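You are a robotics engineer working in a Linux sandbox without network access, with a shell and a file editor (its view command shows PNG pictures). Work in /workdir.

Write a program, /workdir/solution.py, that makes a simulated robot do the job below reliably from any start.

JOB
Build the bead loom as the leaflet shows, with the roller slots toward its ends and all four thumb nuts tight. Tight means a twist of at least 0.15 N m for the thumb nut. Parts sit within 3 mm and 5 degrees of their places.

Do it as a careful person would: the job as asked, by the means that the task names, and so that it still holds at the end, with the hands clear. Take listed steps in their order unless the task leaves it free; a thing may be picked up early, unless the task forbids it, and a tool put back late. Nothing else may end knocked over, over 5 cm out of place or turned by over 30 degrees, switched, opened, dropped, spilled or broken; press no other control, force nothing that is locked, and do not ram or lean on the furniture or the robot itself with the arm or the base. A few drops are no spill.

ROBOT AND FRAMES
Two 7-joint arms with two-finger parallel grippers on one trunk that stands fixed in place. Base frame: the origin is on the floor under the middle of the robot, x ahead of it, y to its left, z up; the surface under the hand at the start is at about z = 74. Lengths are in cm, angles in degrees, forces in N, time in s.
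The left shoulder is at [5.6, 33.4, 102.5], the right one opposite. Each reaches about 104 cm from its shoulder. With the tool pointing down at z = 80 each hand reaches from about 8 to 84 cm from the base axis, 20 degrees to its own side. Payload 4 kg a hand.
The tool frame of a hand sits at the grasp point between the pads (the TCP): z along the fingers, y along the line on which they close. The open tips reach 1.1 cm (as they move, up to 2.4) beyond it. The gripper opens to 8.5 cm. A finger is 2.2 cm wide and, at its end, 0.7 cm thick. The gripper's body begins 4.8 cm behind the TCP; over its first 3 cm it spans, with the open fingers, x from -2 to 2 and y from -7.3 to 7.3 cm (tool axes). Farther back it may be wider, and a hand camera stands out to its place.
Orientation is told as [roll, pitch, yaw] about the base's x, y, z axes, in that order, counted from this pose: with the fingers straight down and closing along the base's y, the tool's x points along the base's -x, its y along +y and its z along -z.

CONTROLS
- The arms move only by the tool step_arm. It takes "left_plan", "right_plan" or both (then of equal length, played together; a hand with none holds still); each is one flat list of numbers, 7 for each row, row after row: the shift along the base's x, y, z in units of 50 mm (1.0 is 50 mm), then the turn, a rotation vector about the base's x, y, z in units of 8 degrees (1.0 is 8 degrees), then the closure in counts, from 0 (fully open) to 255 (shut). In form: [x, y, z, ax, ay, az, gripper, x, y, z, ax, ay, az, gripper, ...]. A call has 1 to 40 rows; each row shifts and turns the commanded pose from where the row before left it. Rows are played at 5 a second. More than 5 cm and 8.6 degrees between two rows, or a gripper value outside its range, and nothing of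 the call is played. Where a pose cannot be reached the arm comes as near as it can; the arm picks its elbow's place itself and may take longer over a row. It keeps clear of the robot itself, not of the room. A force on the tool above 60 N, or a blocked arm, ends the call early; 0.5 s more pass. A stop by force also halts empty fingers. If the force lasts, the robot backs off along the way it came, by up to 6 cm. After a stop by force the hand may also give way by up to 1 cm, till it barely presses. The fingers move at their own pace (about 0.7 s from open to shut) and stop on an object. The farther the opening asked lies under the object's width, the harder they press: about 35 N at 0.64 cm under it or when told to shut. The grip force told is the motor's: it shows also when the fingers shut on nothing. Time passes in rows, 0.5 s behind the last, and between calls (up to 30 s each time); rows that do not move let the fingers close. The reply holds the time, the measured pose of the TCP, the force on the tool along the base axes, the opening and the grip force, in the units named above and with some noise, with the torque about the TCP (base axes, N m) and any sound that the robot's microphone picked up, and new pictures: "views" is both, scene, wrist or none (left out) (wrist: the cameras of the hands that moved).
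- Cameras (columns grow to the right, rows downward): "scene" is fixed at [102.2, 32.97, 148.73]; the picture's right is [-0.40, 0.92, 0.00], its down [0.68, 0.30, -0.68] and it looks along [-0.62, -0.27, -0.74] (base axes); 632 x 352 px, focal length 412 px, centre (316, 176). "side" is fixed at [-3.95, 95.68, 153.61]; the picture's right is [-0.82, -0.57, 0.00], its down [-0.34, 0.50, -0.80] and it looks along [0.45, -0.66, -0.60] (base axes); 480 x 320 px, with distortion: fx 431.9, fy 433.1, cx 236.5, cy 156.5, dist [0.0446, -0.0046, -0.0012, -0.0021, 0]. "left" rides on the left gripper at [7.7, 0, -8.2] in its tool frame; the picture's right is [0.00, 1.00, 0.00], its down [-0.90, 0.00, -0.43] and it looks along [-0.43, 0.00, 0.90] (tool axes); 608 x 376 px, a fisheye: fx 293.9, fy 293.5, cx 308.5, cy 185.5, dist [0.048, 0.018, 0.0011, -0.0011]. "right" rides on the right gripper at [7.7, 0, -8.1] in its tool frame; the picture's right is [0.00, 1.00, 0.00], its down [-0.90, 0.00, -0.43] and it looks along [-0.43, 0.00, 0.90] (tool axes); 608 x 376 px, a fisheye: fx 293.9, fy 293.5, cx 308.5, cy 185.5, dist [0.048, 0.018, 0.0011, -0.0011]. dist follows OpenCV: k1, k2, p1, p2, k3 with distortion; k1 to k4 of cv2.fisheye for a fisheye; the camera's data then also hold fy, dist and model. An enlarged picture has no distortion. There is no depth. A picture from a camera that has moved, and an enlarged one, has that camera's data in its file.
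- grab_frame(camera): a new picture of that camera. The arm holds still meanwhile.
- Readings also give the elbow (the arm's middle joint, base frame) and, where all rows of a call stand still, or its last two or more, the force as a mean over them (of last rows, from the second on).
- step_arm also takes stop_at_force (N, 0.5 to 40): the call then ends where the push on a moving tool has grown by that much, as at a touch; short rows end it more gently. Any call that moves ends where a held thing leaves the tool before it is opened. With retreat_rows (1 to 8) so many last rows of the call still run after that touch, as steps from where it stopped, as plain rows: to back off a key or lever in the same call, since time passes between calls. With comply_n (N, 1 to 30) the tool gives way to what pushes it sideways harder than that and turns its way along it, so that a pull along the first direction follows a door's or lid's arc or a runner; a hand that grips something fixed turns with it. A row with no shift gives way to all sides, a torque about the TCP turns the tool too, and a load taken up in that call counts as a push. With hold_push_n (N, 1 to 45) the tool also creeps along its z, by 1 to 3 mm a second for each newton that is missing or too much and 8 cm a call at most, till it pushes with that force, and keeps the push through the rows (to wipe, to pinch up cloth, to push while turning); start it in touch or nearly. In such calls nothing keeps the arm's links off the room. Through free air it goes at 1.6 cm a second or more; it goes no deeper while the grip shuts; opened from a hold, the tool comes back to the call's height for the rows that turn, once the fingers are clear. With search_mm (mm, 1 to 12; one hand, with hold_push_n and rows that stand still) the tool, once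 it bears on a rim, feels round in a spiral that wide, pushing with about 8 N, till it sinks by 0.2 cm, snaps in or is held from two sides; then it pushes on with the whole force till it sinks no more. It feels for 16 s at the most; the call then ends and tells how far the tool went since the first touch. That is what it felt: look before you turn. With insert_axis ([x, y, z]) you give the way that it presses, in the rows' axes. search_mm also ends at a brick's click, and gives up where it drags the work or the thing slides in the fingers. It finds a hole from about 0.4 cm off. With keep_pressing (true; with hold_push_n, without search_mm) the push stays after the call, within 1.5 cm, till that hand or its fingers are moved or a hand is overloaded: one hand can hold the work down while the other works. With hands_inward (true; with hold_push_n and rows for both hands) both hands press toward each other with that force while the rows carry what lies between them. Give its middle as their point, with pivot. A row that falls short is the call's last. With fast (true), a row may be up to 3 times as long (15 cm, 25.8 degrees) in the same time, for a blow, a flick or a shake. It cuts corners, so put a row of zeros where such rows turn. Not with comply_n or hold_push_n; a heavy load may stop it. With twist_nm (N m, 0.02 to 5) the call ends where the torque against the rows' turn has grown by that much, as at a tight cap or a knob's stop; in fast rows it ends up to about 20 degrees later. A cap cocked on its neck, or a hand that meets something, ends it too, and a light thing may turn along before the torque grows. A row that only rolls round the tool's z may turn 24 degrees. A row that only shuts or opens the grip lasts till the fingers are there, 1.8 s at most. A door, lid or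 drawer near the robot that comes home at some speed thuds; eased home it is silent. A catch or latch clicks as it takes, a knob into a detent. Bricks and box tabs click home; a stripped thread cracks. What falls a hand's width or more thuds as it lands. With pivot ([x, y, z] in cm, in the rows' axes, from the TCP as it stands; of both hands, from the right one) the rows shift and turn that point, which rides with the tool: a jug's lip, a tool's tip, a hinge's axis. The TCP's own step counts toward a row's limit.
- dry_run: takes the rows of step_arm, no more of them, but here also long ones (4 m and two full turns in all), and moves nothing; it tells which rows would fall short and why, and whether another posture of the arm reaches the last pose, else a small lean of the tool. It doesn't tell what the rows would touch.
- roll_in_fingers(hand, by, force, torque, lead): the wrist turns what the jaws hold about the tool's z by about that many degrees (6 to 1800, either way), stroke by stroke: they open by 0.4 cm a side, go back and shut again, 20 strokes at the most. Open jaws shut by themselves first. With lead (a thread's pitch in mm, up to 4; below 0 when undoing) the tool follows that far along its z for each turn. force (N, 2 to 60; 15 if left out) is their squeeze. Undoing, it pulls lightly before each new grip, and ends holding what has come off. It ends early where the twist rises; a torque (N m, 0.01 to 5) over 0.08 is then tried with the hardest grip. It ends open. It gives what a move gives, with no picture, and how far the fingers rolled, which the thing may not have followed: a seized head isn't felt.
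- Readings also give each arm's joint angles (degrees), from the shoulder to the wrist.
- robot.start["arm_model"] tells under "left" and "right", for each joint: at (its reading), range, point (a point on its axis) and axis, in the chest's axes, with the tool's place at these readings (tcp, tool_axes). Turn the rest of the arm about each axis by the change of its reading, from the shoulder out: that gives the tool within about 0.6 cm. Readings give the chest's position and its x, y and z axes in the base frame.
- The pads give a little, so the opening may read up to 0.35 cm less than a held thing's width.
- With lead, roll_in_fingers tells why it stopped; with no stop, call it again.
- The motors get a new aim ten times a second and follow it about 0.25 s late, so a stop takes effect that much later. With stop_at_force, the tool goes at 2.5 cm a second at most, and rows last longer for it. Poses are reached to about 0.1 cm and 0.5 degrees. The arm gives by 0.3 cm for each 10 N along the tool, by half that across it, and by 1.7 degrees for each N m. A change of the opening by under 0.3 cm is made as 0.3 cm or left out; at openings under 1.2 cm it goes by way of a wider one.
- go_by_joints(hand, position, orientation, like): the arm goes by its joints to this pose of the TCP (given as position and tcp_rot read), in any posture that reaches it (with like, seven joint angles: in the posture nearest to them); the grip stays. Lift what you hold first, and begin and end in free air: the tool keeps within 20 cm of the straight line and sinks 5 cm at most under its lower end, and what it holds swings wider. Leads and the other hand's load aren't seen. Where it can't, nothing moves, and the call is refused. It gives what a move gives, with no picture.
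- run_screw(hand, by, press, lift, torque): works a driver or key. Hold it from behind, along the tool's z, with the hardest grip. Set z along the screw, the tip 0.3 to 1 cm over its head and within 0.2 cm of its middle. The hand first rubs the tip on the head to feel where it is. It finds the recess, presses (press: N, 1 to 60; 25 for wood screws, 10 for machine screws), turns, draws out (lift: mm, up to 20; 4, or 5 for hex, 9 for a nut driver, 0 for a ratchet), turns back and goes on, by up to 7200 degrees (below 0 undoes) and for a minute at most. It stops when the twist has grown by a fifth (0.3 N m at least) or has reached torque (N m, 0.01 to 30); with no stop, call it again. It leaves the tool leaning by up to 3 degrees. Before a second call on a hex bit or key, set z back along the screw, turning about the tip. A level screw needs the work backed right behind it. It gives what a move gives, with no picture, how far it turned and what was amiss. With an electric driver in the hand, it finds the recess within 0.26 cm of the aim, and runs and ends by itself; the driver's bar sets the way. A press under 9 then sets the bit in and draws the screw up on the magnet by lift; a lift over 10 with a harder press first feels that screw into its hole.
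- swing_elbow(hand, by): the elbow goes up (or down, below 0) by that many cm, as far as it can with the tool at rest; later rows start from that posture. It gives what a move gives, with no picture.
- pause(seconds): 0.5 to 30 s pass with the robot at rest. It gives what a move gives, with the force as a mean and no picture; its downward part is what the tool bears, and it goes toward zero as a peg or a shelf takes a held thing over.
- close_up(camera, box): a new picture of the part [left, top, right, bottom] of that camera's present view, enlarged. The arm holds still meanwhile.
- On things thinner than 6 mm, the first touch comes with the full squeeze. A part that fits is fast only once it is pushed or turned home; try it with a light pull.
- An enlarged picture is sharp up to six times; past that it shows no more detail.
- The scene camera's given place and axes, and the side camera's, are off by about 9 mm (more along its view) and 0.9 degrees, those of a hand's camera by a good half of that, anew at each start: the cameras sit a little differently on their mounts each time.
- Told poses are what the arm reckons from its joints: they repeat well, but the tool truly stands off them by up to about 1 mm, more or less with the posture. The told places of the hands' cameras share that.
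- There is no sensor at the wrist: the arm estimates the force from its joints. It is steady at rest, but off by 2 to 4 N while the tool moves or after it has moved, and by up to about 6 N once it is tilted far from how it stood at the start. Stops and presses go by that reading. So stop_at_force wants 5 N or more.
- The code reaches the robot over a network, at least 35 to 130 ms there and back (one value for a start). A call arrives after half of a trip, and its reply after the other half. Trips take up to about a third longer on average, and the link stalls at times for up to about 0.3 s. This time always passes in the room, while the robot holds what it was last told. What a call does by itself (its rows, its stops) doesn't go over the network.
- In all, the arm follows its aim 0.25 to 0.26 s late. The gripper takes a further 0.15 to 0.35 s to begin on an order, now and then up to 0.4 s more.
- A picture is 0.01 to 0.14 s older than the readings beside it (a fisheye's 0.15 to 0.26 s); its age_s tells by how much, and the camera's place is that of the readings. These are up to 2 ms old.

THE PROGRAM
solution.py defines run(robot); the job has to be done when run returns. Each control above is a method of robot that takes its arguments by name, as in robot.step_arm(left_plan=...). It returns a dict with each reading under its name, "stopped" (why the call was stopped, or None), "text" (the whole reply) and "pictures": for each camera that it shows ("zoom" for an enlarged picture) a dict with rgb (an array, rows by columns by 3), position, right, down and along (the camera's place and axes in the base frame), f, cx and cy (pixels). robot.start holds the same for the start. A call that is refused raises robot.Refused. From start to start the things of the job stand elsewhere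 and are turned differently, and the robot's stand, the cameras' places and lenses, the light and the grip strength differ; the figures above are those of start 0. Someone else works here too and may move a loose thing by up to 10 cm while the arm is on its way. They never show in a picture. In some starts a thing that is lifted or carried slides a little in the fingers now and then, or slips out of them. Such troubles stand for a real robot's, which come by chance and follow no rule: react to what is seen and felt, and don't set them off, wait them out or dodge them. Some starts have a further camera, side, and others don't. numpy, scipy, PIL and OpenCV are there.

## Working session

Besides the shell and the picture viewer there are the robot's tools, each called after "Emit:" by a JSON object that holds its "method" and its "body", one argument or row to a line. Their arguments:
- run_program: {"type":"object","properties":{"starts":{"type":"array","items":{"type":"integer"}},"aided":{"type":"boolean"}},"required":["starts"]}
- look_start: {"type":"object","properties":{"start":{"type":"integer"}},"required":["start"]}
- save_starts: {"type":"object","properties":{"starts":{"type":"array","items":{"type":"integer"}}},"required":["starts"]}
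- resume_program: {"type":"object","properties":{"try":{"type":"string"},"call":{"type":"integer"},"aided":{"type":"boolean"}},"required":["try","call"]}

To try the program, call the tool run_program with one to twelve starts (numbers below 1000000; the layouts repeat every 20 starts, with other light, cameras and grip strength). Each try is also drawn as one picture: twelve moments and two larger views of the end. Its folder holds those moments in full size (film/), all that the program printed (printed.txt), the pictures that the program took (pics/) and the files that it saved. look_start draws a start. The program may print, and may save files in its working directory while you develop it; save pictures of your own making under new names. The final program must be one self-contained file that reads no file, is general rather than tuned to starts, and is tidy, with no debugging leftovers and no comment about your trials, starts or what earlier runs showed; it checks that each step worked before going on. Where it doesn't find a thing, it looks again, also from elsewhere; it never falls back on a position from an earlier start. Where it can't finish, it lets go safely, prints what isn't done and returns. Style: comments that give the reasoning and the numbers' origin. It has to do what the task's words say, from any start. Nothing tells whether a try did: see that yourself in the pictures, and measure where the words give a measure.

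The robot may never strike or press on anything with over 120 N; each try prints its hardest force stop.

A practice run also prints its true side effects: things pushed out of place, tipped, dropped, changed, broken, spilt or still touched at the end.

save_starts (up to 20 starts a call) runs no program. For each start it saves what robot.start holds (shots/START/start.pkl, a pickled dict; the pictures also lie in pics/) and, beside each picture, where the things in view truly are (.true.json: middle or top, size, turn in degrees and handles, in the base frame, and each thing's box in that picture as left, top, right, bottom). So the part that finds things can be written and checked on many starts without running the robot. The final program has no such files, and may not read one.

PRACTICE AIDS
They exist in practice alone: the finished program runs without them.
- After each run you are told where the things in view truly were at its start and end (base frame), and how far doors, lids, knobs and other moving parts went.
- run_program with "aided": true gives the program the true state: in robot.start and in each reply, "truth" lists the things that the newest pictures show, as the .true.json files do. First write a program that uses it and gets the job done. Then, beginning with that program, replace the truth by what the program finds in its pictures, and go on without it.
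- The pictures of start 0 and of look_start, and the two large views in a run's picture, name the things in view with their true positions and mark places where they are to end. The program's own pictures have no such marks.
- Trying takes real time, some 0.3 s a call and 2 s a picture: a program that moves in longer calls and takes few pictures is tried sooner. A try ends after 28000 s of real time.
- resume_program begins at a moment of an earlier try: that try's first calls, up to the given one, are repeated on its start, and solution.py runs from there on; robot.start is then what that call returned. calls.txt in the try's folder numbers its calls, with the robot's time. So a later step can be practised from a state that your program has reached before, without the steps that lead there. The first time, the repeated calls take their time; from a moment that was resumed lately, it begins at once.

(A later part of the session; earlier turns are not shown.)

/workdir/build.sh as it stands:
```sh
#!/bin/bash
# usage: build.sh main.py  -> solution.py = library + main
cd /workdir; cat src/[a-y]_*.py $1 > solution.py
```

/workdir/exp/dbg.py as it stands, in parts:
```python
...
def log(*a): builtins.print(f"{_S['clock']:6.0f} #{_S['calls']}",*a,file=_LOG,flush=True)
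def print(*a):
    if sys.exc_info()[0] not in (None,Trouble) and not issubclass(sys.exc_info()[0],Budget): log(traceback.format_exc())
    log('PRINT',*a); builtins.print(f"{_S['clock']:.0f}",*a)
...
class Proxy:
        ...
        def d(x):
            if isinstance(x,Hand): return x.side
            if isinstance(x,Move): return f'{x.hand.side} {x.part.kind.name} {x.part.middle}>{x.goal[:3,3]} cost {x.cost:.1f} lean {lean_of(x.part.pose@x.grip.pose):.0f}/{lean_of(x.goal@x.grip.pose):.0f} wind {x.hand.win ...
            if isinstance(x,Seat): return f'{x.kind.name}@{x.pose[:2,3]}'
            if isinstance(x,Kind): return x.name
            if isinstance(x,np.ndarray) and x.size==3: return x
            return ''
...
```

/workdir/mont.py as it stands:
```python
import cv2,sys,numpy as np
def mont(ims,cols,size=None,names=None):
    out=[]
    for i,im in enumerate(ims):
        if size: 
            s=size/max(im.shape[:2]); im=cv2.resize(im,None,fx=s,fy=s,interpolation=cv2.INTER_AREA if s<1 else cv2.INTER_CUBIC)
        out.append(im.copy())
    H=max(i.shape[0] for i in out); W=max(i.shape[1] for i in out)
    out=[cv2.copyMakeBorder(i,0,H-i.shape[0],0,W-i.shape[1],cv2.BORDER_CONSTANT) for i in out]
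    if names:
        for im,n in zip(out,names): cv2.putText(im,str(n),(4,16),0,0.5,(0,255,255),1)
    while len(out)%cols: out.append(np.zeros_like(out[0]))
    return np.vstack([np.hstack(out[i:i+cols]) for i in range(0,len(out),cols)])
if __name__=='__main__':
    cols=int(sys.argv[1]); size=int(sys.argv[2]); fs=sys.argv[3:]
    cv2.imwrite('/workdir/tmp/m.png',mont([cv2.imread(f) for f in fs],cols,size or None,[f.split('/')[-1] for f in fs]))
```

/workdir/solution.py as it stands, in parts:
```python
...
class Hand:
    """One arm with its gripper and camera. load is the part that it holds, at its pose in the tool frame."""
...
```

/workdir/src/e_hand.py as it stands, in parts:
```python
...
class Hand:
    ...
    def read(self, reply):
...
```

View /workdir/runs/025_start48/film.png

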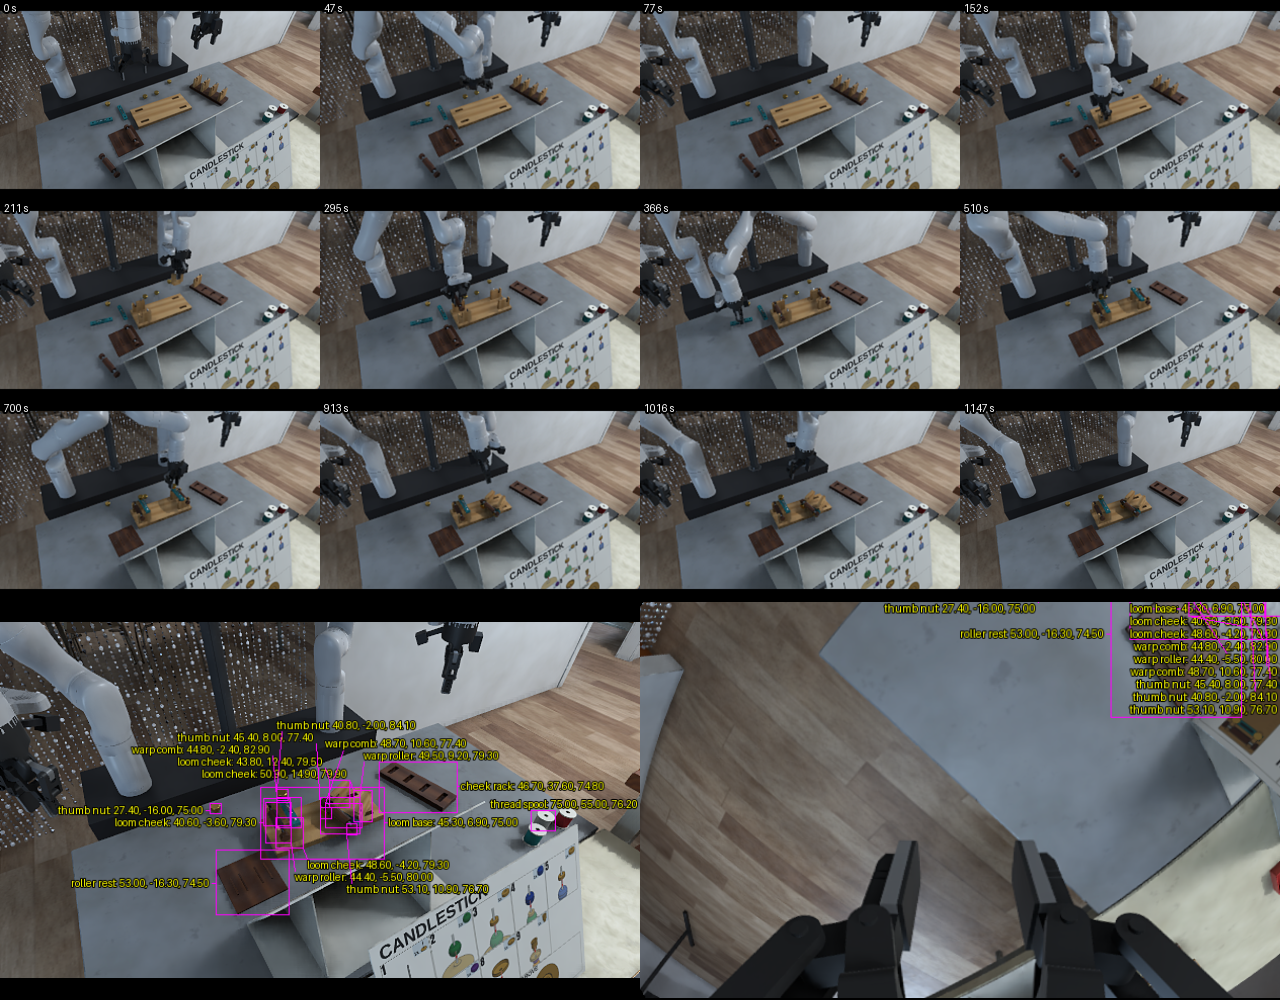

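```bash
cd /workdir/runs/025_start48; sed -n 448,470p calls.txt | cut -c1-330; grep -E "^(45[0-9]|46[0-5]) " joints.txt; cd /workdir; python3 mont.py 3 600 runs/025_start48/d12[3689]*.jpg runs/025_start48/d13[01]*.jpg
```

```text
448 831.9 s step_arm
449 833.5 s step_arm
450 835.0 s step_arm
451 836.6 s step_arm
452 840.0 s step_arm
453 840.1 s close_up
454 841.6 s step_arm
455 843.4 s step_arm
456 843.5 s close_up
457 845.1 s step_arm
458 846.9 s step_arm
459 853.8 s step_arm
460 855.8 s step_arm
461 856.8 s step_arm
462 861.3 s step_arm
463 861.4 s close_up
464 863.0 s step_arm
465 867.2 s step_arm
466 870.2 s step_arm
467 870.3 s close_up
468 874.3 s step_arm
469 874.4 s close_up
470 878.4 s step_arm
450 right [32, 4, 79] [0, 0, -99] [39, 42, -24, 104, 25, 40, 5] [28, -16, 134]
451 right [32, 4, 88] [0, 0, -98] [36, 33, -28, 99, 19, 53, 9] [25, -20, 138]
452 right [50, 16, 89] [0, 0, -3] [35, 62, -45, 43, 39, 86, 113] [37, -12, 122]
454 right [50, 16, 89] [0, 0, -4] [35, 62, -45, 43, 39, 85, 112] [37, -12, 123]
455 right [50, 16, 87] [0, 0, -4] [34, 63, -44, 46, 39, 82, 111] [37, -12, 122]
457 right [50, 16, 87] [0, 0, -4] [34, 63, -44, 46, 39, 82, 111] [37, -13, 122]
458 right [50, 16, 86] [0, 0, -4] [34, 63, -44, 46, 39, 81, 111] [37, -13, 122]
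459 right [50, 16, 86] [0, 0, 123] [48, 57, -1, 47, 1, 76, -105] [30, -7, 125]
460 right [50, 16, 86] [0, 0, 124] [48, 57, -1, 47, 1, 76, -105] [30, -7, 125]
461 right [50, 16, 86] [0, 0, 123] [48, 58, -1, 48, 1, 75, -105] [30, -7, 125]
462 right [50, 16, 86] [0, 0, -4] [32, 66, -54, 47, 48, 83, 108] [39, -14, 120]
464 right [50, 16, 89] [0, 0, -4] [33, 64, -54, 44, 47, 87, 109] [38, -13, 121]
465 right [42, -45, 103] [0, 0, -45] [-69, 27, -75, 96, 27, 78, 126] [12, -51, 140]
```

View /workdir/tmp/m.png

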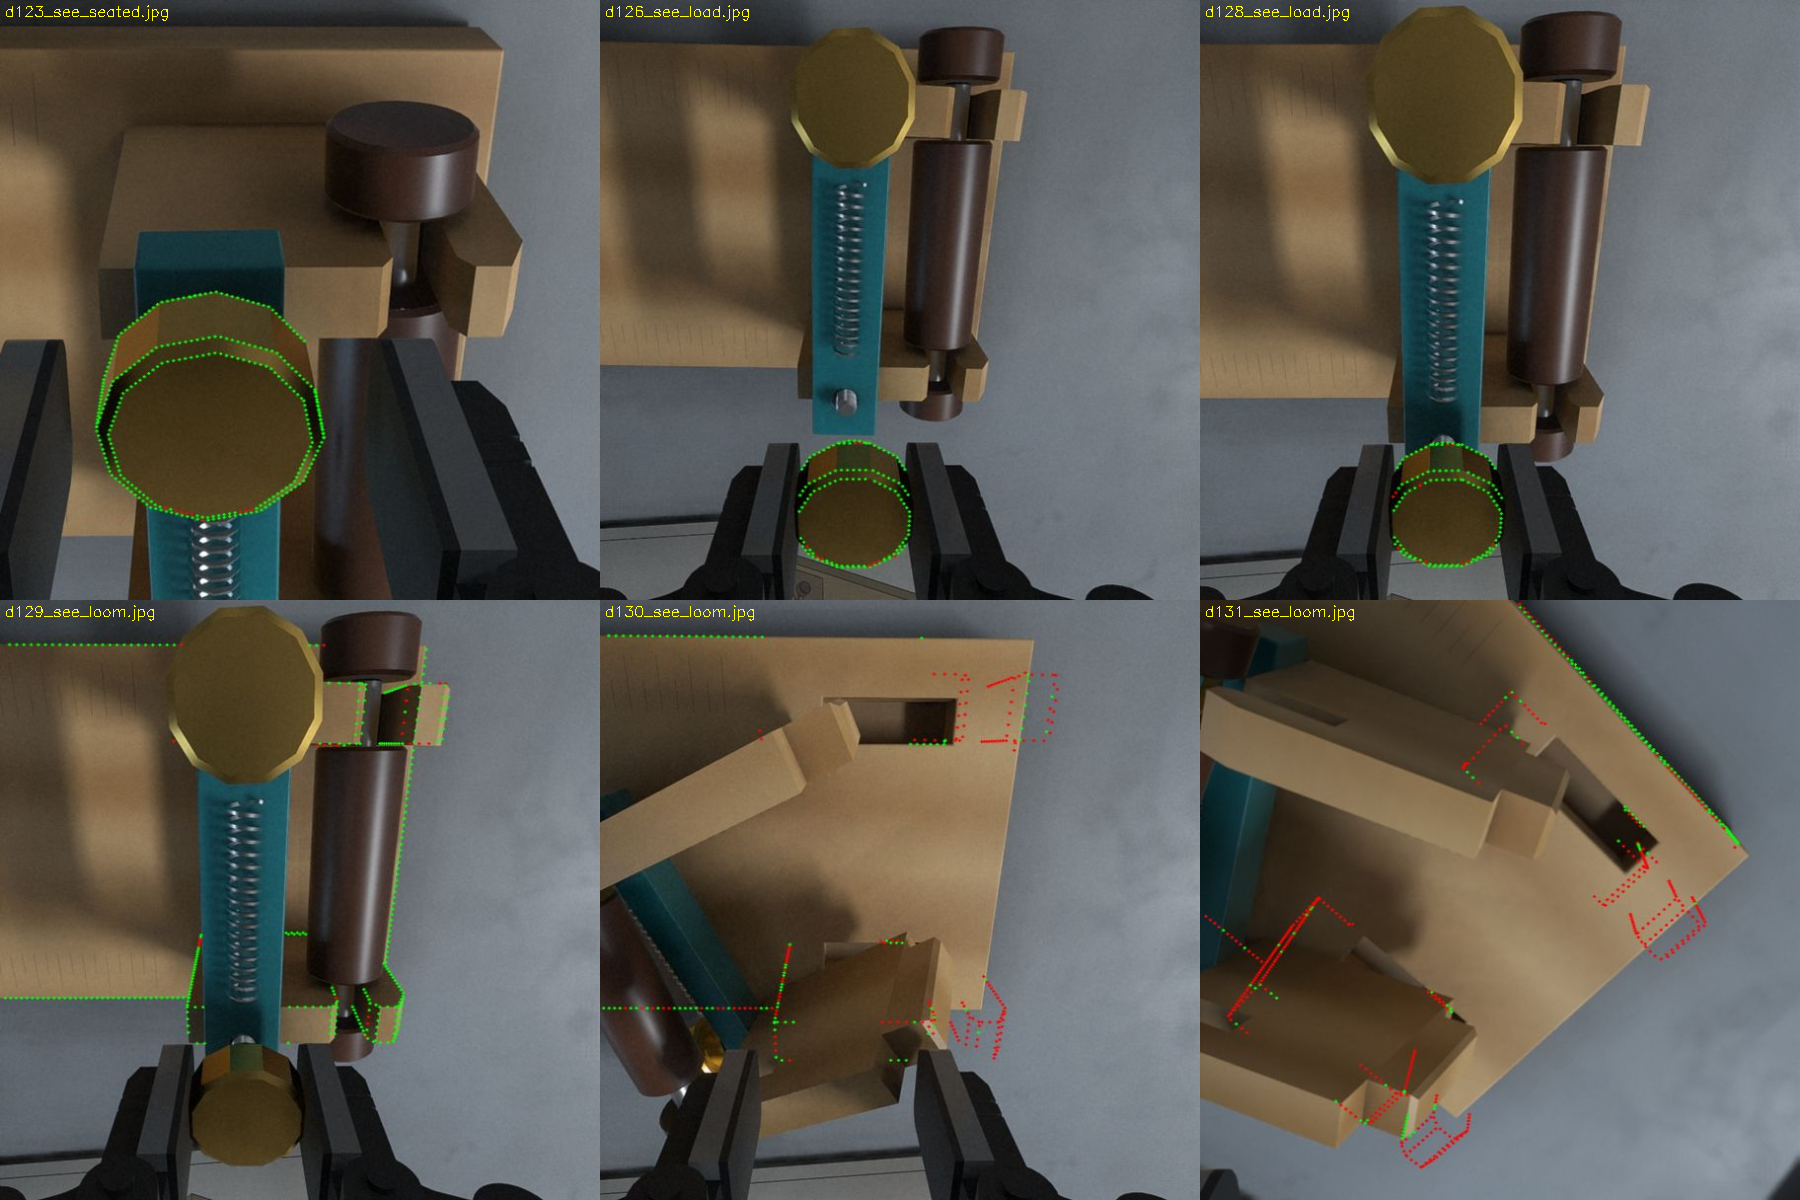

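```bash
cd /workdir; cat > tmp/nutstop.py <<'E'
import glob,re,sys
for f in sorted(glob.glob('runs/02[1-9]_start*/log.txt')):
    L=open(f).read().split('\n'); out=[]
    for i,l in enumerate(L):
        if ' start_nut ' in l:
            m=re.search(r"stop_at_force': 6.*\] \[([-\d., ]+)\] \[([-\d., ]+)\] ([\d.]+)$",L[i-1])
            j=i
            while ' insert ' not in L[j]: j-=1
            g=float(re.search(r'>\[\s*\S+\s+\S+\s+([\d.]+)',L[j]).group(1))
            s=next((re.search(r'seated \[(.*)\]',x).group(1).split()[2] for x in L[i:i+8] if '  seated [' in x),'-')
            out.append((f"{float(m.group(1).split(',')[2])-g-2.64:+.2f}/{m.group(2).split(',')[2].strip()}" if m else 'NOSTOP')+'>'+s)
    print(f.split('/')[1],*out)
E
python3 tmp/nutstop.py; ls exp; cat dev.py | head -40
```

```text
021_start0 +0.04/1.8>0.55 -0.03/0.1>0.61 NOSTOP>0.57 NOSTOP>0.55
021_start10 +0.04/1.5>0.55 +0.03/0.9>0.56 +0.07/1.7>0.51 +0.16/0.6>0.53
021_start11 -0.07/1.9>0.51 -0.05/1.5>0.55 -0.05/0.4>0.54 -0.07/3.0>0.58
021_start12 -0.02/2.1>0.53 -0.06/2.8>0.52 -0.02/3.1>0.56 +0.01/0.5>0.57
021_start2 +0.00/2.7>0.53 +0.05/2.5>0.56 -0.05/3.0>0.55 -0.07/1.7>0.53
021_start3 +0.04/-0.5>0.5 +0.10/1.1>0.59 +0.15/1.8>0.59 +0.11/-1.2>0.57
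021_start4 NOSTOP>0.51 +0.07/0.9>0.59 +0.03/1.0>0.52 -0.07/-0.6>0.59
021_start6 +0.03/1.5>0.54 +0.05/0.4>0.57 -0.02/0.9>0.49 +0.03/0.2>0.55
021_start7 +0.06/0.2>0.55 -0.04/-1.6>0.6 NOSTOP>0.54 -0.01/0.3>0.55
021_start8 +0.15/0.7>0.55 +0.01/1.9>0.55 -0.04/2.1>0.54 +0.04/-0.9>0.63
022_start1
022_start13 -0.01/1.3>- NOSTOP>- +0.13/0.2>-
022_start14 +0.01/-0.5>- +0.08/1.8>-
022_start15 +0.12/0.8>-
022_start16
022_start17
022_start18 NOSTOP>- +0.04/1.2>- NOSTOP>0.
022_start19
023_start8
024_start1 +0.02/1.8>0.55 NOSTOP>0.51 +0.09/2.3>0.57 +0.01/1.6>0.57
024_start13 +0.17/1.6>0.5 +0.02/1.7>0.53 +0.04/-0.4>0.46 +0.02/0.3>0.56
024_start16 +0.03/1.7>0.56 +0.03/1.9>0.53 +0.01/1.5>0.52 -0.04/0.6>0.45
024_start17 -0.16/1.5>0.54 +0.09/0.8>0.55 +0.17/0.7>0.6 -0.11/2.7>0.63
024_start5 -0.04/1.0>0.55 +0.04/2.5>0.51 +0.05/1.5>0.53 +0.07/2.2>0.49
024_start9 -0.04/-1.3>0.56 -0.02/-1.0>0.57 +0.00/-0.7>0.53 -0.10/1.5>0.56
025_start42 +0.06/0.5>0.54 +0.04/-0.4>0.53 -0.02/-1.0>0.47 -0.01/-0.3>0.62
025_start43 +0.02/1.6>0.54 +0.04/0.0>0.55 +0.04/1.8>0.51 +0.07/1.1>0.61
025_start44 NOSTOP>0.52 +0.07/0.2>0.55 -0.04/0.5>0.55 -0.10/2.0>0.57
025_start46 -0.01/1.5>0.54 -0.08/1.8>0.54 -0.07/2.8>0.54 -0.06/1.9>0.54
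025_start47 -0.05/2.0>0.52 +0.11/0.1>0.51 NOSTOP>0.53 +0.00/-0.1>0.53
025_start48 +0.09/4.0>0.56 +0.04/4.0>0.55 NOSTOP>-
025_start50 +0.01/0.5>0.54 +0.16/0.0>0.55 -0.04/0.2>0.59 +0.01/0.9>0.55
025_start51 -0.02/0.0>0.52 +0.01/-0.5>0.54 +0.03/0.2>0.55 +0.10/-0.3>0.57
cal.py
dbg.py
drop.py
h1.py
inj1.py
n1.py
n2.py
n3.py
o1.py
s1.py
short.py
t1.py
t2.py
t_over.py
t_reach.py
import sys,json,glob,pickle,os
import numpy as np, cv2
from mont import mont
def loadsrc(names):
    g={}
    exec(compile(''.join(open('/workdir/src/'+n).read() for n in names),'src','exec'),g)
    return g
def loadpic(path):
    if path.endswith('.pkl'): return pickle.load(open(path,'rb'))
    p=json.load(open(path[:-4]+'.json')); p={k:(np.array(v) if isinstance(v,list) else v) for k,v in p.items()}
    p['rgb']=cv2.imread(path)[:,:,::-1].copy(); return p
def draw(view,outlines,s=1,col=(0,255,0),im=None):
    if im is None: im=cv2.resize(view.rgb[:,:,::-1].copy(),None,fx=s,fy=s,interpolation=cv2.INTER_CUBIC)
    for o in outlines:
        off,w=o.match(2)
        for p,k,ww in zip(o.pixels,off,w):
            q=((p+0.5)*s-0.5)*16
            cv2.circle(im,(int(q[0]),int(q[1])),14,col if ww>0 and abs(k)<1.2 else (0,0,255),-1,cv2.LINE_AA,4)
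    return im
```

```bash
cd /workdir; cat > exp/n4.py <<'E'


def main(robot):
    h=Hand(robot,'right') if 'arm_model' in robot.start and 'right' in robot.start.get('pictures',{}) else None
    builtins.print('keys',[k for k in robot.start if k not in('text','truth')], list(robot.start.get('pictures',{})))
    builtins.print(robot.start['right_position'],robot.start['right_tcp_rot'],robot.start['right_contact_force'],robot.start['right_grip_width'])
    cl=int(round(255*(1-3.8/8.52)))
    def shot(n):
        for c in ('right','scene'):
            r=robot.grab_frame(camera=c); cv2.imwrite(f'r{n:02d}_{c}.png',r['pictures'][c]['rgb'][:,:,::-1])
        builtins.print([ (t['name'],t['centre']) for t in r.get('truth',[]) if 'cheek' in t['name'] and t['centre'][1]>8 and 'rack' not in t['name']])
    shot(0)
    for k in range(4):
        r=robot.step_arm(right_plan=[0,0,0,0,0,19.4/8,cl]*3)
        builtins.print(k,r['right_position'],r['right_tcp_rot'],r['right_contact_force'],r['right_wrist_torque'],r['right_joint angles'])
        shot(k+1)
E
./build.sh "exp/dbg.py exp/n4.py"; python3 -m py_compile solution.py && echo ok
```

```text
ok
```

Emit:
{"method": "resume_program", "body": {
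  "try": "025_start48",
  "call": 461,
  "aided": true
}}

```text
start 48: the program ran to its end; ended at 864 s after 14 calls; force stops 0; side effects: none; picture: runs/026_start48/film.png
truly, at the start (base frame, cm): loom base middle [45.3, 6.9, 75.0], turned 86.0 degrees; loom cheek middle [38.6, 35.6, 79.0], turned -76.0 degrees; loom cheek middle [44.1, 37.0, 79.0], turned -76.0 degrees; loom cheek middle [49.5, 38.3, 79.0], turned -76.0 degrees; loom cheek middle [54.9, 39.7, 79.0], turned -76.0 degrees; warp roller middle [52.9, -13.3, 75.8], turned -89.0 degrees; warp comb middle [36.5, -11.3, 74.9], turned -91.0 degrees; warp roller middle [61.4, -26.7, 75.2], turned 105.0 degrees; warp comb middle [37.2, -22.4, 74.9], turned -11.0 degrees; thumb nut middle [27.1, 23.4, 75.0], turned -85.0 degrees; thumb nut middle [32.5, 11.3, 75.0], turned -1.0 degrees; thumb nut middle [32.1, 4.1, 75.0], turned 67.0 degrees; thumb nut middle [27.4, -16.0, 75.0], turned -4.0 degrees; roller rest middle [53.0, -16.3, 74.5], turned -89.0 degrees; leaflet middle [71.6, 0.0, 87.3], turned -89.0 degrees; cheek rack middle [46.8, 37.6, 74.8], turned -76.0 degrees
truly, at the end (base frame, cm): loom base middle [45.3, 6.9, 75.0], turned 86.0 degrees; loom cheek middle [50.1, 17.4, 79.3], turned 86.0 degrees; loom cheek middle [42.1, 17.9, 79.3], turned 85.0 degrees; loom cheek middle [40.6, -3.6, 79.3], turned -95.0 degrees; loom cheek middle [48.6, -4.2, 79.3], turned -94.0 degrees; warp roller middle [46.1, 19.3, 80.0], turned -93.0 degrees; warp comb middle [44.7, -2.4, 82.9], turned 85.0 degrees; warp roller middle [44.4, -5.5, 80.0], turned 86.0 degrees; warp comb middle [46.0, 16.1, 82.9], turned 86.0 degrees; thumb nut middle [42.0, 16.3, 84.1], turned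 74.0 degrees; thumb nut middle [40.7, -2.0, 84.1], turned 11.0 degrees; thumb nut middle [50.0, 15.8, 84.6], turned -71.0 degrees; thumb nut middle [27.4, -16.0, 75.0], turned -4.0 degrees; cheek rack middle [46.7, 37.6, 74.8], turned -76.0 degrees; leaflet middle [71.6, 0.0, 87.3], turned -89.0 degrees; roller rest middle [53.0, -16.3, 74.5], turned -89.0 degrees
keys ['stopped', 'clock', 'left_position', 'left_tcp_rot', 'left_contact_force', 'left_wrist_torque', 'left_grip_width', 'left_finger_force', 'left_joint angles', 'left_elbow', 'right_position', 'right_tcp_rot', 'right_contact_force', 'right_wrist_torque', 'right_grip_width', 'right_finger_force', 'right_joint angles', 'right_elbow', "right joints allow a turn about the tool's z of", 'chest position', 'chest axes', 'pictures', 'arm_model'] []
[50.05, 15.82, 86.06] [0.1, 0.2, 123.4] [0.7, 3.4, 6.4] 3.81
[('loom cheek', [50.1, 17.4, 79.3]), ('loom cheek', [42.1, 17.9, 79.3])]
0 [49.97, 15.82, 85.86] [0.1, 0.2, -178.2] [0.2, 2.9, 1.2] [-0.4, 0.03, -0.06] [34.6, 63.0, -42.3, 47.3, 37.7, 79.9, -63.0]
[('loom cheek', [50.1, 17.4, 79.3]), ('loom cheek', [42.1, 17.9, 79.3])]
1 [50.04, 15.79, 86.08] [-0.2, 0.2, -120.1] [1.2, 2.3, 5.6] [-0.3, 0.04, -0.17] [31.6, 66.2, -54.9, 46.9, 48.7, 83.6, -8.6]
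[('loom cheek', [50.1, 17.4, 79.3]), ('loom cheek', [42.1, 17.9, 79.3])]
2 [49.96, 15.86, 86.07] [-0.4, 0.1, -61.7] [1.4, 4.1, 4.7] [-0.42, 0.32, -0.17] [30.7, 68.9, -62.9, 45.8, 55.9, 87.1, 47.9]
[('loom cheek', [50.1, 17.4, 79.3]), ('loom cheek', [42.1, 17.8, 79.3])]
3 [49.95, 15.81, 85.81] [-0.2, -0.1, -3.8] [1.7, 2.8, 2.0] [-0.34, 0.15, -0.06] [29.4, 71.9, -72.1, 46.7, 64.9, 90.2, 103.0]
[('loom cheek', [50.1, 17.4, 79.3]), ('loom cheek', [42.1, 17.9, 79.3])]
```

```bash
cd /workdir/runs/025_start46; grep -E "tighten|  seated|TWIST|PRINT|start_nut|stop_at_force': 6" log.txt | awk '$1>560' | cut -c1-200; awk '$1>=355 && $1<=500' log.txt | cut -c1-220 | head -60
```

```text
   576 #282     step_arm {'stop_at_force': 6} ['stopped in row 6 (right hand): FORCE'] [52.7, -8.32, 86.47] [-0.1, 2.0, 1.5] 2.59
   576 #282 start_nut right 
   584 #284 tighten right thumb nut@[-9.2 -4. ]
   589 #287   seated [ 0.   -0.02  0.54  0.11 -0.08  6.66]
   594 #291     step_arm {'twist_nm': 0.2} ['stopped in row 3 (right hand): TWIST'] [52.59, -8.41, 86.94] [-0.6, 1.5, 2.5] 2.59
   598 #295   seated [-0.01 -0.05  0.56  0.05 -0.02 -1.61]
   604 #299     step_arm {'twist_nm': 0.2} ['stopped in row 4 (right hand): TWIST'] [52.61, -8.4, 86.97] [-0.1, -0.5, 2.0] 2.59
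   608 #303   seated [-0.02 -0.05  0.53  0.14 -0.15  0.51]
   622 #311   seated [-0.02 -0.06  0.49  0.05  0.    0.46]
   637 #319   seated [ 0.01  0.    0.38  0.02 -0.13  0.07]
   651 #327   seated [ 0.01 -0.02  0.31  0.17 -0.15 -0.52]
   666 #335   seated [ 0.   -0.01  0.23  0.14 -0.04 -0.8 ]
   673 #339     step_arm {'twist_nm': 0.2} ['stopped in row 7 (right hand): TWIST'] [52.66, -8.38, 86.64] [-1.4, 0.9, 3.4] 2.59
   679 #343   seated [-0.02 -0.06  0.24  0.07 -0.14  0.14]
   694 #351   seated [ 0.02  0.01  0.13  0.18 -0.13  0.47]
   701 #355     step_arm {'twist_nm': 0.2} ['stopped in row 5 (right hand): TWIST'] [52.73, -8.4, 86.6] [0.0, 0.7, 1.7] 2.59
   706 #359   seated [-0.    0.    0.13  0.16 -0.06 -1.24]
   714 #362     step_arm {'twist_nm': 0.2} ['stopped in row 15 (right hand): TWIST'] [52.68, -8.42, 86.53] [-0.1, 0.8, 1.0] 2.59
   754 #385     step_arm {'stop_at_force': 6} ['stopped in row 5 (right hand): FORCE'] [51.95, 10.0, 86.4] [-1.6, 1.0, 1.8] 2.59
   754 #385 start_nut right 
   763 #387 tighten right thumb nut@[ 9.2 -4. ]
   768 #390   seated [ 0.02  0.03  0.54 -0.06  0.14 -8.22]
   777 #394     step_arm {'twist_nm': 0.2} ['stopped in row 11 (right hand): TWIST'] [51.8, 10.09, 87.01] [0.7, 0.9, 1.6] 2.59
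   783 #398   seated [ 0.01  0.07  0.51 -0.2  -0.08  6.86]
   798 #406   seated [ 0.02  0.06  0.44 -0.21  0.    6.63]
   814 #414   seated [ 0.02  0.06  0.37 -0.17 -0.06  6.37]
   829 #422   seated [ 0.01  0.07  0.31 -0.18 -0.05  6.13]
   844 #430   seated [ 0.02  0.07  0.24 -0.13 -0.1   6.53]
   861 #438   seated [ 0.01  0.05  0.16  0.02 -0.07  6.37]
   876 #446   seated [ 0.01  0.06  0.07 -0.06  0.18  6.05]
   891 #454   seated [-0.    0.06  0.03 -0.09 -0.08  6.21]
   897 #458     step_arm {'twist_nm': 0.2} ['stopped in row 4 (right hand): TWIST'] [51.87, 10.05, 86.52] [2.5, 1.3, 4.0] 2.59
   901 #462   seated [ 0.01  0.05  0.05 -0.11  0.06  7.11]
   906 #465     step_arm {'twist_nm': 0.2} ['stopped in row 3 (right hand): TWIST'] [51.71, 10.07, 86.35] [-1.0, 0.2, 1.1] 2.59
   942 #488     step_arm {'stop_at_force': 6} ['stopped in row 6 (right hand): FORCE'] [43.82, 9.59, 86.41] [-0.8, 1.7, 2.8] 2.59
   942 #488 start_nut right 
   951 #490 tighten right thumb nut@[9.2 4. ]
   956 #493   seated [ 0.01  0.02  0.54  0.07  0.19 -0.05]
   972 #501   seated [ 0.01  0.05  0.48 -0.03  0.18  0.2 ]
   978 #505     step_arm {'twist_nm': 0.2} ['stopped in row 2 (right hand): TWIST'] [43.72, 9.67, 86.9] [0.5, 0.4, 2.2] 2.59
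   982 #509   seated [ 0.01  0.01  0.48  0.31  0.01 16.01]
   988 #513     step_arm {'twist_nm': 0.2} ['stopped in row 4 (right hand): TWIST'] [43.77, 9.72, 86.96] [0.0, 0.6, 1.4] 2.59
   993 #517   seated [0.01 0.02 0.47 0.44 0.11 5.41]
  1001 #521     step_arm {'twist_nm': 0.2} ['stopped in row 4 (right hand): TWIST'] [43.77, 9.66, 86.92] [-1.6, 0.8, 1.8] 2.59
  1004 #525   seated [0.01 0.02 0.45 0.37 0.19 2.74]
  1020 #533   seated [ 0.01  0.09  0.39 -0.17  0.19  2.13]
  1025 #537     step_arm {'twist_nm': 0.2} ['stopped in row 3 (right hand): TWIST'] [43.78, 9.68, 86.76] [1.0, 0.1, 1.6] 2.59
  1029 #541   seated [ 0.    0.02  0.38  0.25  0.06 12.46]
  1036 #545     step_arm {'twist_nm': 0.2} ['stopped in row 4 (right hand): TWIST'] [43.91, 9.66, 86.79] [0.4, 0.4, 3.1] 2.59
  1040 #549   seated [ 0.01 -0.02  0.34  0.14  0.01 18.31]
  1056 #557   seated [ 0.02  0.06  0.26 -0.27  0.04 18.87]
  1072 #565   seated [  0.01   0.07   0.22  -0.22  -0.16 -11.52]
  1080 #569     step_arm {'twist_nm': 0.2} ['stopped in row 7 (right hand): TWIST'] [43.82, 9.73, 86.67] [-1.4, 0.9, 2.9] 2.59
  1085 #573   seated [-0.    0.03  0.2   0.45 -0.03  4.26]
  1093 #576     step_arm {'twist_nm': 0.2} ['stopped in row 8 (right hand): TWIST'] [43.74, 9.71, 86.55] [1.9, 0.3, 2.5] 2.59
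  1132 #599     step_arm {'stop_at_force': 6} ['stopped in row 5 (right hand): FORCE'] [44.61, -8.75, 86.42] [-1.0, 1.5, 1.9] 2.59
  1132 #599 start_nut right 
  1140 #601 tighten right thumb nut@[-9.2  4. ]
  1145 #604   seated [-0.01  0.02  0.54 -0.32 -0.04 14.81]
  1160 #612   seated [-0.    0.01  0.48 -0.19 -0.1  14.52]
  1176 #620   seated [-0.03 -0.09  0.47 -0.08  0.04 14.41]
  1191 #628   seated [  0.    -0.02   0.34   0.09  -0.08 -15.78]
  1205 #636   seated [  0.01   0.08   0.13  -0.47  -0.27 -16.03]
  1220 #644   seated [-0.03 -0.08  0.27 -0.17 -0.06 14.05]
  1234 #652   seated [ -0.02  -0.08   0.21  -0.13  -0.1  -16.52]
  1249 #660   seated [-0.02 -0.08  0.13 -0.12 -0.2  13.16]
  1261 #664     step_arm {'twist_nm': 0.2} ['stopped in row 12 (right hand): TWIST'] [44.5, -8.68, 86.42] [0.3, 0.9, 3.1] 2.59
  1267 #668   seated [ -0.03  -0.08   0.07  -0.04  -0.2  -16.93]
  1274 #671     step_arm {'twist_nm': 0.2} ['stopped in row 13 (right hand): TWIST'] [44.55, -8.78, 86.35] [-0.6, 1.3, 1.7] 2.59
  1287 #678   seated [-0.09  0.05 -0.    0.08  0.19  0.17]
  1294 #681   seated [ 0.05  0.03 -0.01  0.01 -0.17  0.43]
  1298 #682 PRINT The loom is built and its four nuts are tight.
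   356 #193    see_part [-0.05 -0.02 -0.23  1.37  0.08  0.1 ] sh 1.00 n 252 d056
   356 #193       part [31.53 -8.65 74.46] tilt 0.6
   360 #196    see_part [ 0.12  0.53 -0.03 -0.04  0.07  0.83] sh 0.13 n 259 d057
   360 #196 PRINT Trouble: a comb is not where it was seen.
   360 #196 look_round [31.53 -8.65 74.46]
   378 #204 take_stock 7s base [48.23  0.62 74.09  0.    0.   92.18] table [ 24. -62.] [84. 58.] 74.09 missing []
   378 #204     gone comb [31.53 -8.65 74.46] yaw 153 up [ 0.   -0.01  1.  ] ?
   378 #204     new comb [ 30.56 -14.82  74.59] yaw 5 up [-0.    0.02 -1.  ] ?
   378 #204       TRUE warp comb [30.6, -14.8, 74.9] -85.0 [2.0, 10.6, 1.8]
   378 #204       TRUE warp comb [36.9, -33.7, 74.9] -135.0 [2.0, 10.6, 1.8]
   396 #210 inspect comb [ 30.56 -14.82  74.59] yaw 5 up [-0.    0.02 -1.  ] ?
   396 #210     is 32s comb [ 30.64 -14.83  74.47] yaw -175 up [ 0.01 -0.01  1.  ] sh 0.76 d060
   423 #213 take left comb [ 30.64 -14.83  74.47]>[48.58 -8.57 82.14] cost 0.3 lean 1/0 wind 257/57 open 3.2 
   431 #216    see_part [ 0.13 -0.08  0.01  0.25  0.66  0.15] sh 0.99 n 256 d061
   431 #216       part [ 30.5  -14.76  74.48] tilt 0.5
   436 #219    see_part [ 0.03  0.05  0.01  0.53 -0.1  -0.01] sh 0.98 n 280 d062
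   436 #219       part [ 30.48 -14.81  74.49] tilt 0.1
   440 #222 insert left comb [ 30.48 -14.81  74.49]>[48.58 -8.57 82.14] cost 0.3 lean 0/0 wind 258/57 open 3.2 comb@[-9.2  0. ]
   448 #225    see_load [-0.   -0.01  0.   -0.08  0.43 -0.11] sh 0.96 n 222 d063
   448 #225    see_loom [ 0.01  0.02 -0.06  0.15 -0.07 -0.02] sh 0.94 n 372 d064
   451 #228    see_load [-0.   -0.   -0.   -0.13  0.01  0.02] sh 0.89 n 220 d065
   451 #228    see_loom [-0.   -0.04 -0.07  0.15 -0.09  0.05] sh 0.95 n 378 d066
   460 #232 finish comb@[-9.2  0. ] left
   460 #232 see_seated left comb@[-9.2  0. ]
   460 #233    see_loom [-0.01  0.03 -0.06  0.27 -0.17 -0.09] sh 0.94 n 593 d067
   460 #233    see_seated [ 0.01 -0.02  0.01 -0.44  0.46  0.18] sh 0.91 n 276 d068
   460 #233   seated [ 0.01 -0.02  0.01 -0.44  0.46  0.18]
   460 #233 make_room comb
   460 #233 PRINT Trouble: no comb lies so that it can be taken.
   476 #240 inspect comb [ 36.91 -33.65  74.16] yaw 134 up [0.02 0.01 1.  ] ?
   476 #240     is 30s comb [ 36.97 -33.6   74.56] yaw 135 up [-0.01 -0.01  1.  ] sh 0.76 d071
   476 #242 take right comb [ 36.97 -33.6   74.56]>[47.87  9.82 82.14] cost 1.7 lean 15/15 wind 212/71 open 3.2 
```

```bash
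cd /workdir; cat > tmp/twist.py <<'E'
import glob,re,sys
for f in sorted(glob.glob('runs/%s_start*/log.txt'%(sys.argv[1] if len(sys.argv)>1 else '02[145]'))):
    L=open(f).read().split('\n'); print(f.split('/')[1]); cur=None; rows=[]
    for l in L:
        if ' tighten ' in l: cur=[l.split()[3][0]]; rows.append(cur)
        elif ' take ' in l or ' finish ' in l or 'look_round' in l: cur=None
        elif cur is not None:
            m=re.search(r'  seated \[(.*)\]',l)
            if m: cur.append('%d'%round(100*float(m.group(1).split()[2])))
            m=re.search(r"twist_nm.*row (\d+)",l)
            if m: cur[-1]+='T'+m.group(1)
    for r in rows: print('   ',*r)
E
python3 tmp/twist.py; cat exp/n3.py; ls runs | head -40
```

```text
021_start0
    r 55 47 41 34 26T2 30 19 13 7 3T3 -3T4
    l 61T10 50 49 43 36 30 23 18 9T7 14T3
    l 57 48 42 36 30 23 16 9 1T3 6T3
    l 55 47 42 36 30 22T9 17T10
021_start10
    r 55T5 54 46 41 33 26 19 13 5T12 3T4
    r 56 49 45 36 31 23 16 10T4 7 4T9 2T3
    l 51 51T7 49 40 33 26T8 24 17T8 16 16T11 5T24
    r 53 49 41 33 26 21 15 7T12 3T7
021_start11
    r 51 45 38 31 24T10 21 14 5T7 5 3T9 1T4
    r 55 45T3 53 36 32T7 37 22T10 23 17 11T10 5T3
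    r 54T3 54 49 42 34 29 21 14 8T11 0T3
    l 58T11 54 48 39T3 37 29T7 28 21T5 19 18 5 4T5 4T2
021_start12
    r 53T3 55T7 47 43T8 38T2 40 34 26 20T5 19 19 11T2 8T10
    r 52T4 51T2 51 44 38 31T10 27 19 13 6 0T3 -1T3
    r 56 50T6 54 40 35 27 20 14 7T8 0T3
    l 57 51 43 37 29 23 16 9 3T5 -3T4
021_start2
    r 53 46T8 44 38 30 23 20 9 3T8 1T3
    r 56 50 42 35T5 32 25 18 11T3 11 10 4T3 1T3
    r 55T7 51 44 38 32 24 19 10 6T9 1T3
    l 53 45 39 32 25 21T7 20 13 7T9 1T3
021_start3
    r 50 45 36 33 25 18 14 6 -1T3 3T4
    l 59T2 47 45 41 32 25T8 25T2 16 20 10 4T4 -7T4
    l 59 57 52 46 40 31T2 37 30 20T6 17 15T8 7T3
    r 57 49 41 37 28 23 15 9 2T3 1T2
021_start4
    r 51 40 38T9 31T5 29T8 27 21T7 17 16T8 14T5
    r 59 49T6 50T8 42T6 38 20T3 30 25 20T2 25T3 26T3 25T5 14 14 7T8 9T6
    r 52 48 44 34 27T12 19 24 15T2 15T4
    l 59 53T12 46 39 33T3 33 24 18 12 6T4 2T4
021_start6
    r 54T10 49 44 36T5 35 27 20 14T10 9T5
    r 57T10 51 42 36T4 33 25 21 15 9 5T4 0T4
    r 49T6 60 44 42 42 28 22 20 12T10 8T3
    r 55T2 54 47 42 35 26T9 21 15T4 15T38
021_start7
    r 55 49 42T8 38 36 26 19 11T3 12T14
    r 60 53 47T5 43 36T12 30 24 16 14T11 4T4
    r 54 48 42 35 28 21 16 7 4T2 0T3
    r 55 44 45 34T9 35 19 14 10 2T7 8T3
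021_start8
    r 55 48T8 47 39T9 36 28T5 27 18 12T7 10 7T12 1T4
    r 55T8 52 44T3 44T5 44T7 39T11 32 26 20 13 8T4 5 5T6 2T3
    r 54T2 55T4 54 46 38T5 35 30 24 17 11 4T9 1T3
    l 63T7 60 55T11 45 41 33 26 19 12T12 10T3
024_start1
    r 55 48 42T7 38T2 39 31 24 18 12 4T7 1T3
    r 51 41T4 44T9 40 31T6 30 22T4 23T11 16 15T11 10 7 0T9 -2T3
    l 57 49 43 36 29 22 16 10T8 -2 3T8 0T3
    l 57 49 43 36 30 24 18 11T9 8 7T7 1T2
024_start13
    r 50T3 58 49 31T10 41 29 31 25 19 6T4 5T4
    r 53T10 48 43 35 28 20 17T2 15T15
    l 46T3 55 45 34 30 18 12 13 -2 0T2 3T3
    l 56 44 48 41 35 24 21 15 3T5 3T3
024_start16
    r 56 51 43 38 29 21 14T11 10 6T8 5 2T3 2T14
    r 53 47 39 32 27 21 13 6T5 5 2T7 -1T2
    r 52 46 42 35 29 24 17 10 4T4 2T4
    r 45 39 51 44 28 26 6
    l 14 6T4 2T2
024_start17
    l 54T12 47 40 36 28 22 15 7 0T4 2T4
    r 55T5 54T3 52T9 49 45T3 42 34 27 20 14 7T12 2T3
    r 60 50 45 40 32 27 18 12 3T3 2T3
    l 63 60T7 56 45 41 35 29T3 27T2 25 21 14T9 11T6
024_start5
    r 55 51 43T5 40T5 39 30 23 16 11T4 10 9T6 6 5T6 2T3
    r 51 44 36T3 33 28T4 23 17 12 6 3T10 -4T3
    l 53 48 40 34 28 20 13 8 0T2 0T3
    l 49 36 34 23 22 18 10 2 -3T2 -3T3
024_start9
    r 56T7 51 46 40T12 34 26 19T4 19T40
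    r 57T5 50 48T4 44 41T12 30 25 18T6 18T9
    r 53T7 50 42 33 27T3 27 24T3 25 15T5 10T17
    l 56 46 40 33 27 18 15 9 7T6 6T3
025_start42
    r 54T7 50 45 38 31 25 17 11 4T7 1T4
    r 53 42 35 32 24 22 15 5 0T4 -1T3
    l 47 42 37 31 24 17 10 3 -2T7 2T3
    l 62T9 53 49 41 36 29 22 15 9T9 6T3
025_start43
    r 54 47 42T4 39T6 36 31 24T12 20T31
    l 55 48 42 38T4 28T12 26 21 13T3 6 13T9 6 1T2 -2 -1T8 1T4
    r 51T3 52 44 38 31 24 19T5 17T28
    l 61 56 46 41 35 26T5 27 21 14T6 11 10T5 8T2
025_start44
    r 52T6 53T3 52 43 35T4 35 28 21 13 7 2T6 -4T4
    r 55 46 39 32 27 19T12 16T22
    r 55T10 50 45T12 38T4 36 30T9 24T3 23T2 24 17 10 3T2 3T8
    l 57 50 42 38 29 23 19 12 4T6 -2T3
025_start46
    r 54T3 56T4 53 49 38 31 23T7 24 13T5 13T15
    r 54T11 51 44 37 31 24 16 7 3T4 5T3
    r 54 48T2 48T4 47T4 45 39T3 38T4 34 26 22T7 20T8
    r 54 48 47 34 13 27 21 13T12 7T13
025_start47
    r 52 49 42 34 29 23 13 6 3T3 2T4
    r 51 62 51 45 37 30 23 16 9T4 8T4
    r 53 40 39 31 24 17 13 5 -2T3 -3T3
    r 53 47 41T4 44T3 43 32 25 18 11 6T9 2T3
025_start48
    r 56 48 42 35 29 23 16 8 2T3 1T5
    r 55 49 41 36 29 21 16 8 3T3 2T6
    r
025_start50
    r 54T10 54 45 39 32 26T10 18T33
    r 55T12 47 41 38 32 25 17 11 1T3 2T4
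    l 59 50 41 39T2 30T4 28 30T3 23 23 10 9T11 1T3
    r 55T10 50 45 38 34 27 21 15 3T6 3T3
025_start51
    r 52T3 52 41 34 29T9 21 18 13 0T11 -2 0T3 -4T5
    r 54T12 55 39T10 47 32 23 14 18 11T9 7T3
    r 55 50 42 36 28 22 16 9 0T3 0T3
    l 57T12 53 44 38 31 26 18 9 5T6 2T3
def run(robot):
    cl=[255]
    def rep(tag,r):
        tr=[(t['centre'][2],t['yaw']) for t in r.get('truth',[]) if t['name']=='loom base' or t['name']=='thumb nut' and t['centre'][2]>80]
        if tag: log(tag,r['clock'],r['right_position'],r['right_tcp_rot'][2],'M',r['right_wrist_torque'][2],'w',r['right_grip_width'],r['right_finger_force'],tr,[e[:130] for e in extra(r) if 'truth' not in e])
        return r
    def step(rows,tag,**o):
        plan=np.c_[np.array(rows,float)/[5,5,5,8,8,8],np.full(len(rows),cl[0])]
        return rep(tag,robot.step_arm(right_plan=plan.ravel().tolist(),**o))
    Z=[0]*6
    def roll(a,n): return [[0,0,0,0,0,a]]*n
    r=robot.start
    def back(r):
        turned=wrap(-45.3-r['right_tcp_rot'][2])
        cl[0]=150; step([Z,Z],'')
        n=int(np.ceil(abs(turned)/20))+1
        return step(roll(turned/n,n),'')
    for thr in (.15,.2,.25,.3,.35,.4,.5,.6):
        cl[0]=255; step([Z,Z],'')
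        r=step(roll(-1,35),f'tight {thr}',twist_nm=thr); r=back(r)
    for thr in (.08,.1,.12,.15,.2):
        for sp,n in ((1,35),(8,10),(20,8)):
            r=step(roll(-sp,n),f'free {thr} {sp}',twist_nm=thr); r=back(r)
    for g in (182,186,190):
        for thr in (.15,.2,.25,.3):
            cl[0]=g; step([Z,Z],'')
            r=step(roll(-1,35),f'weak {g} {thr}',twist_nm=thr); r=back(r)
    for t in (.2,.3,.6):
        r=rep(f'rif {t}',robot.roll_in_fingers(hand='right',by=60,force=15,lead=1.0,torque=t))
002_start0
003_start0
004_start0
005_start0
006_start12
006_start3
006_start9
007_start3
008_start3
009_start3
010_start3
011_start3
012_start3
013_start0
013_start1
013_start2
013_start3
013_start4
013_start5
013_start6
013_start7
013_start8
013_start9
014_start11
015_start0
015_start5
016_start0
016_start5
017_start0
017_start5
018_start0
018_start3
018_start5
018_start9
019_start0
019_start1
019_start2
019_start3
019_start5
019_start9
```

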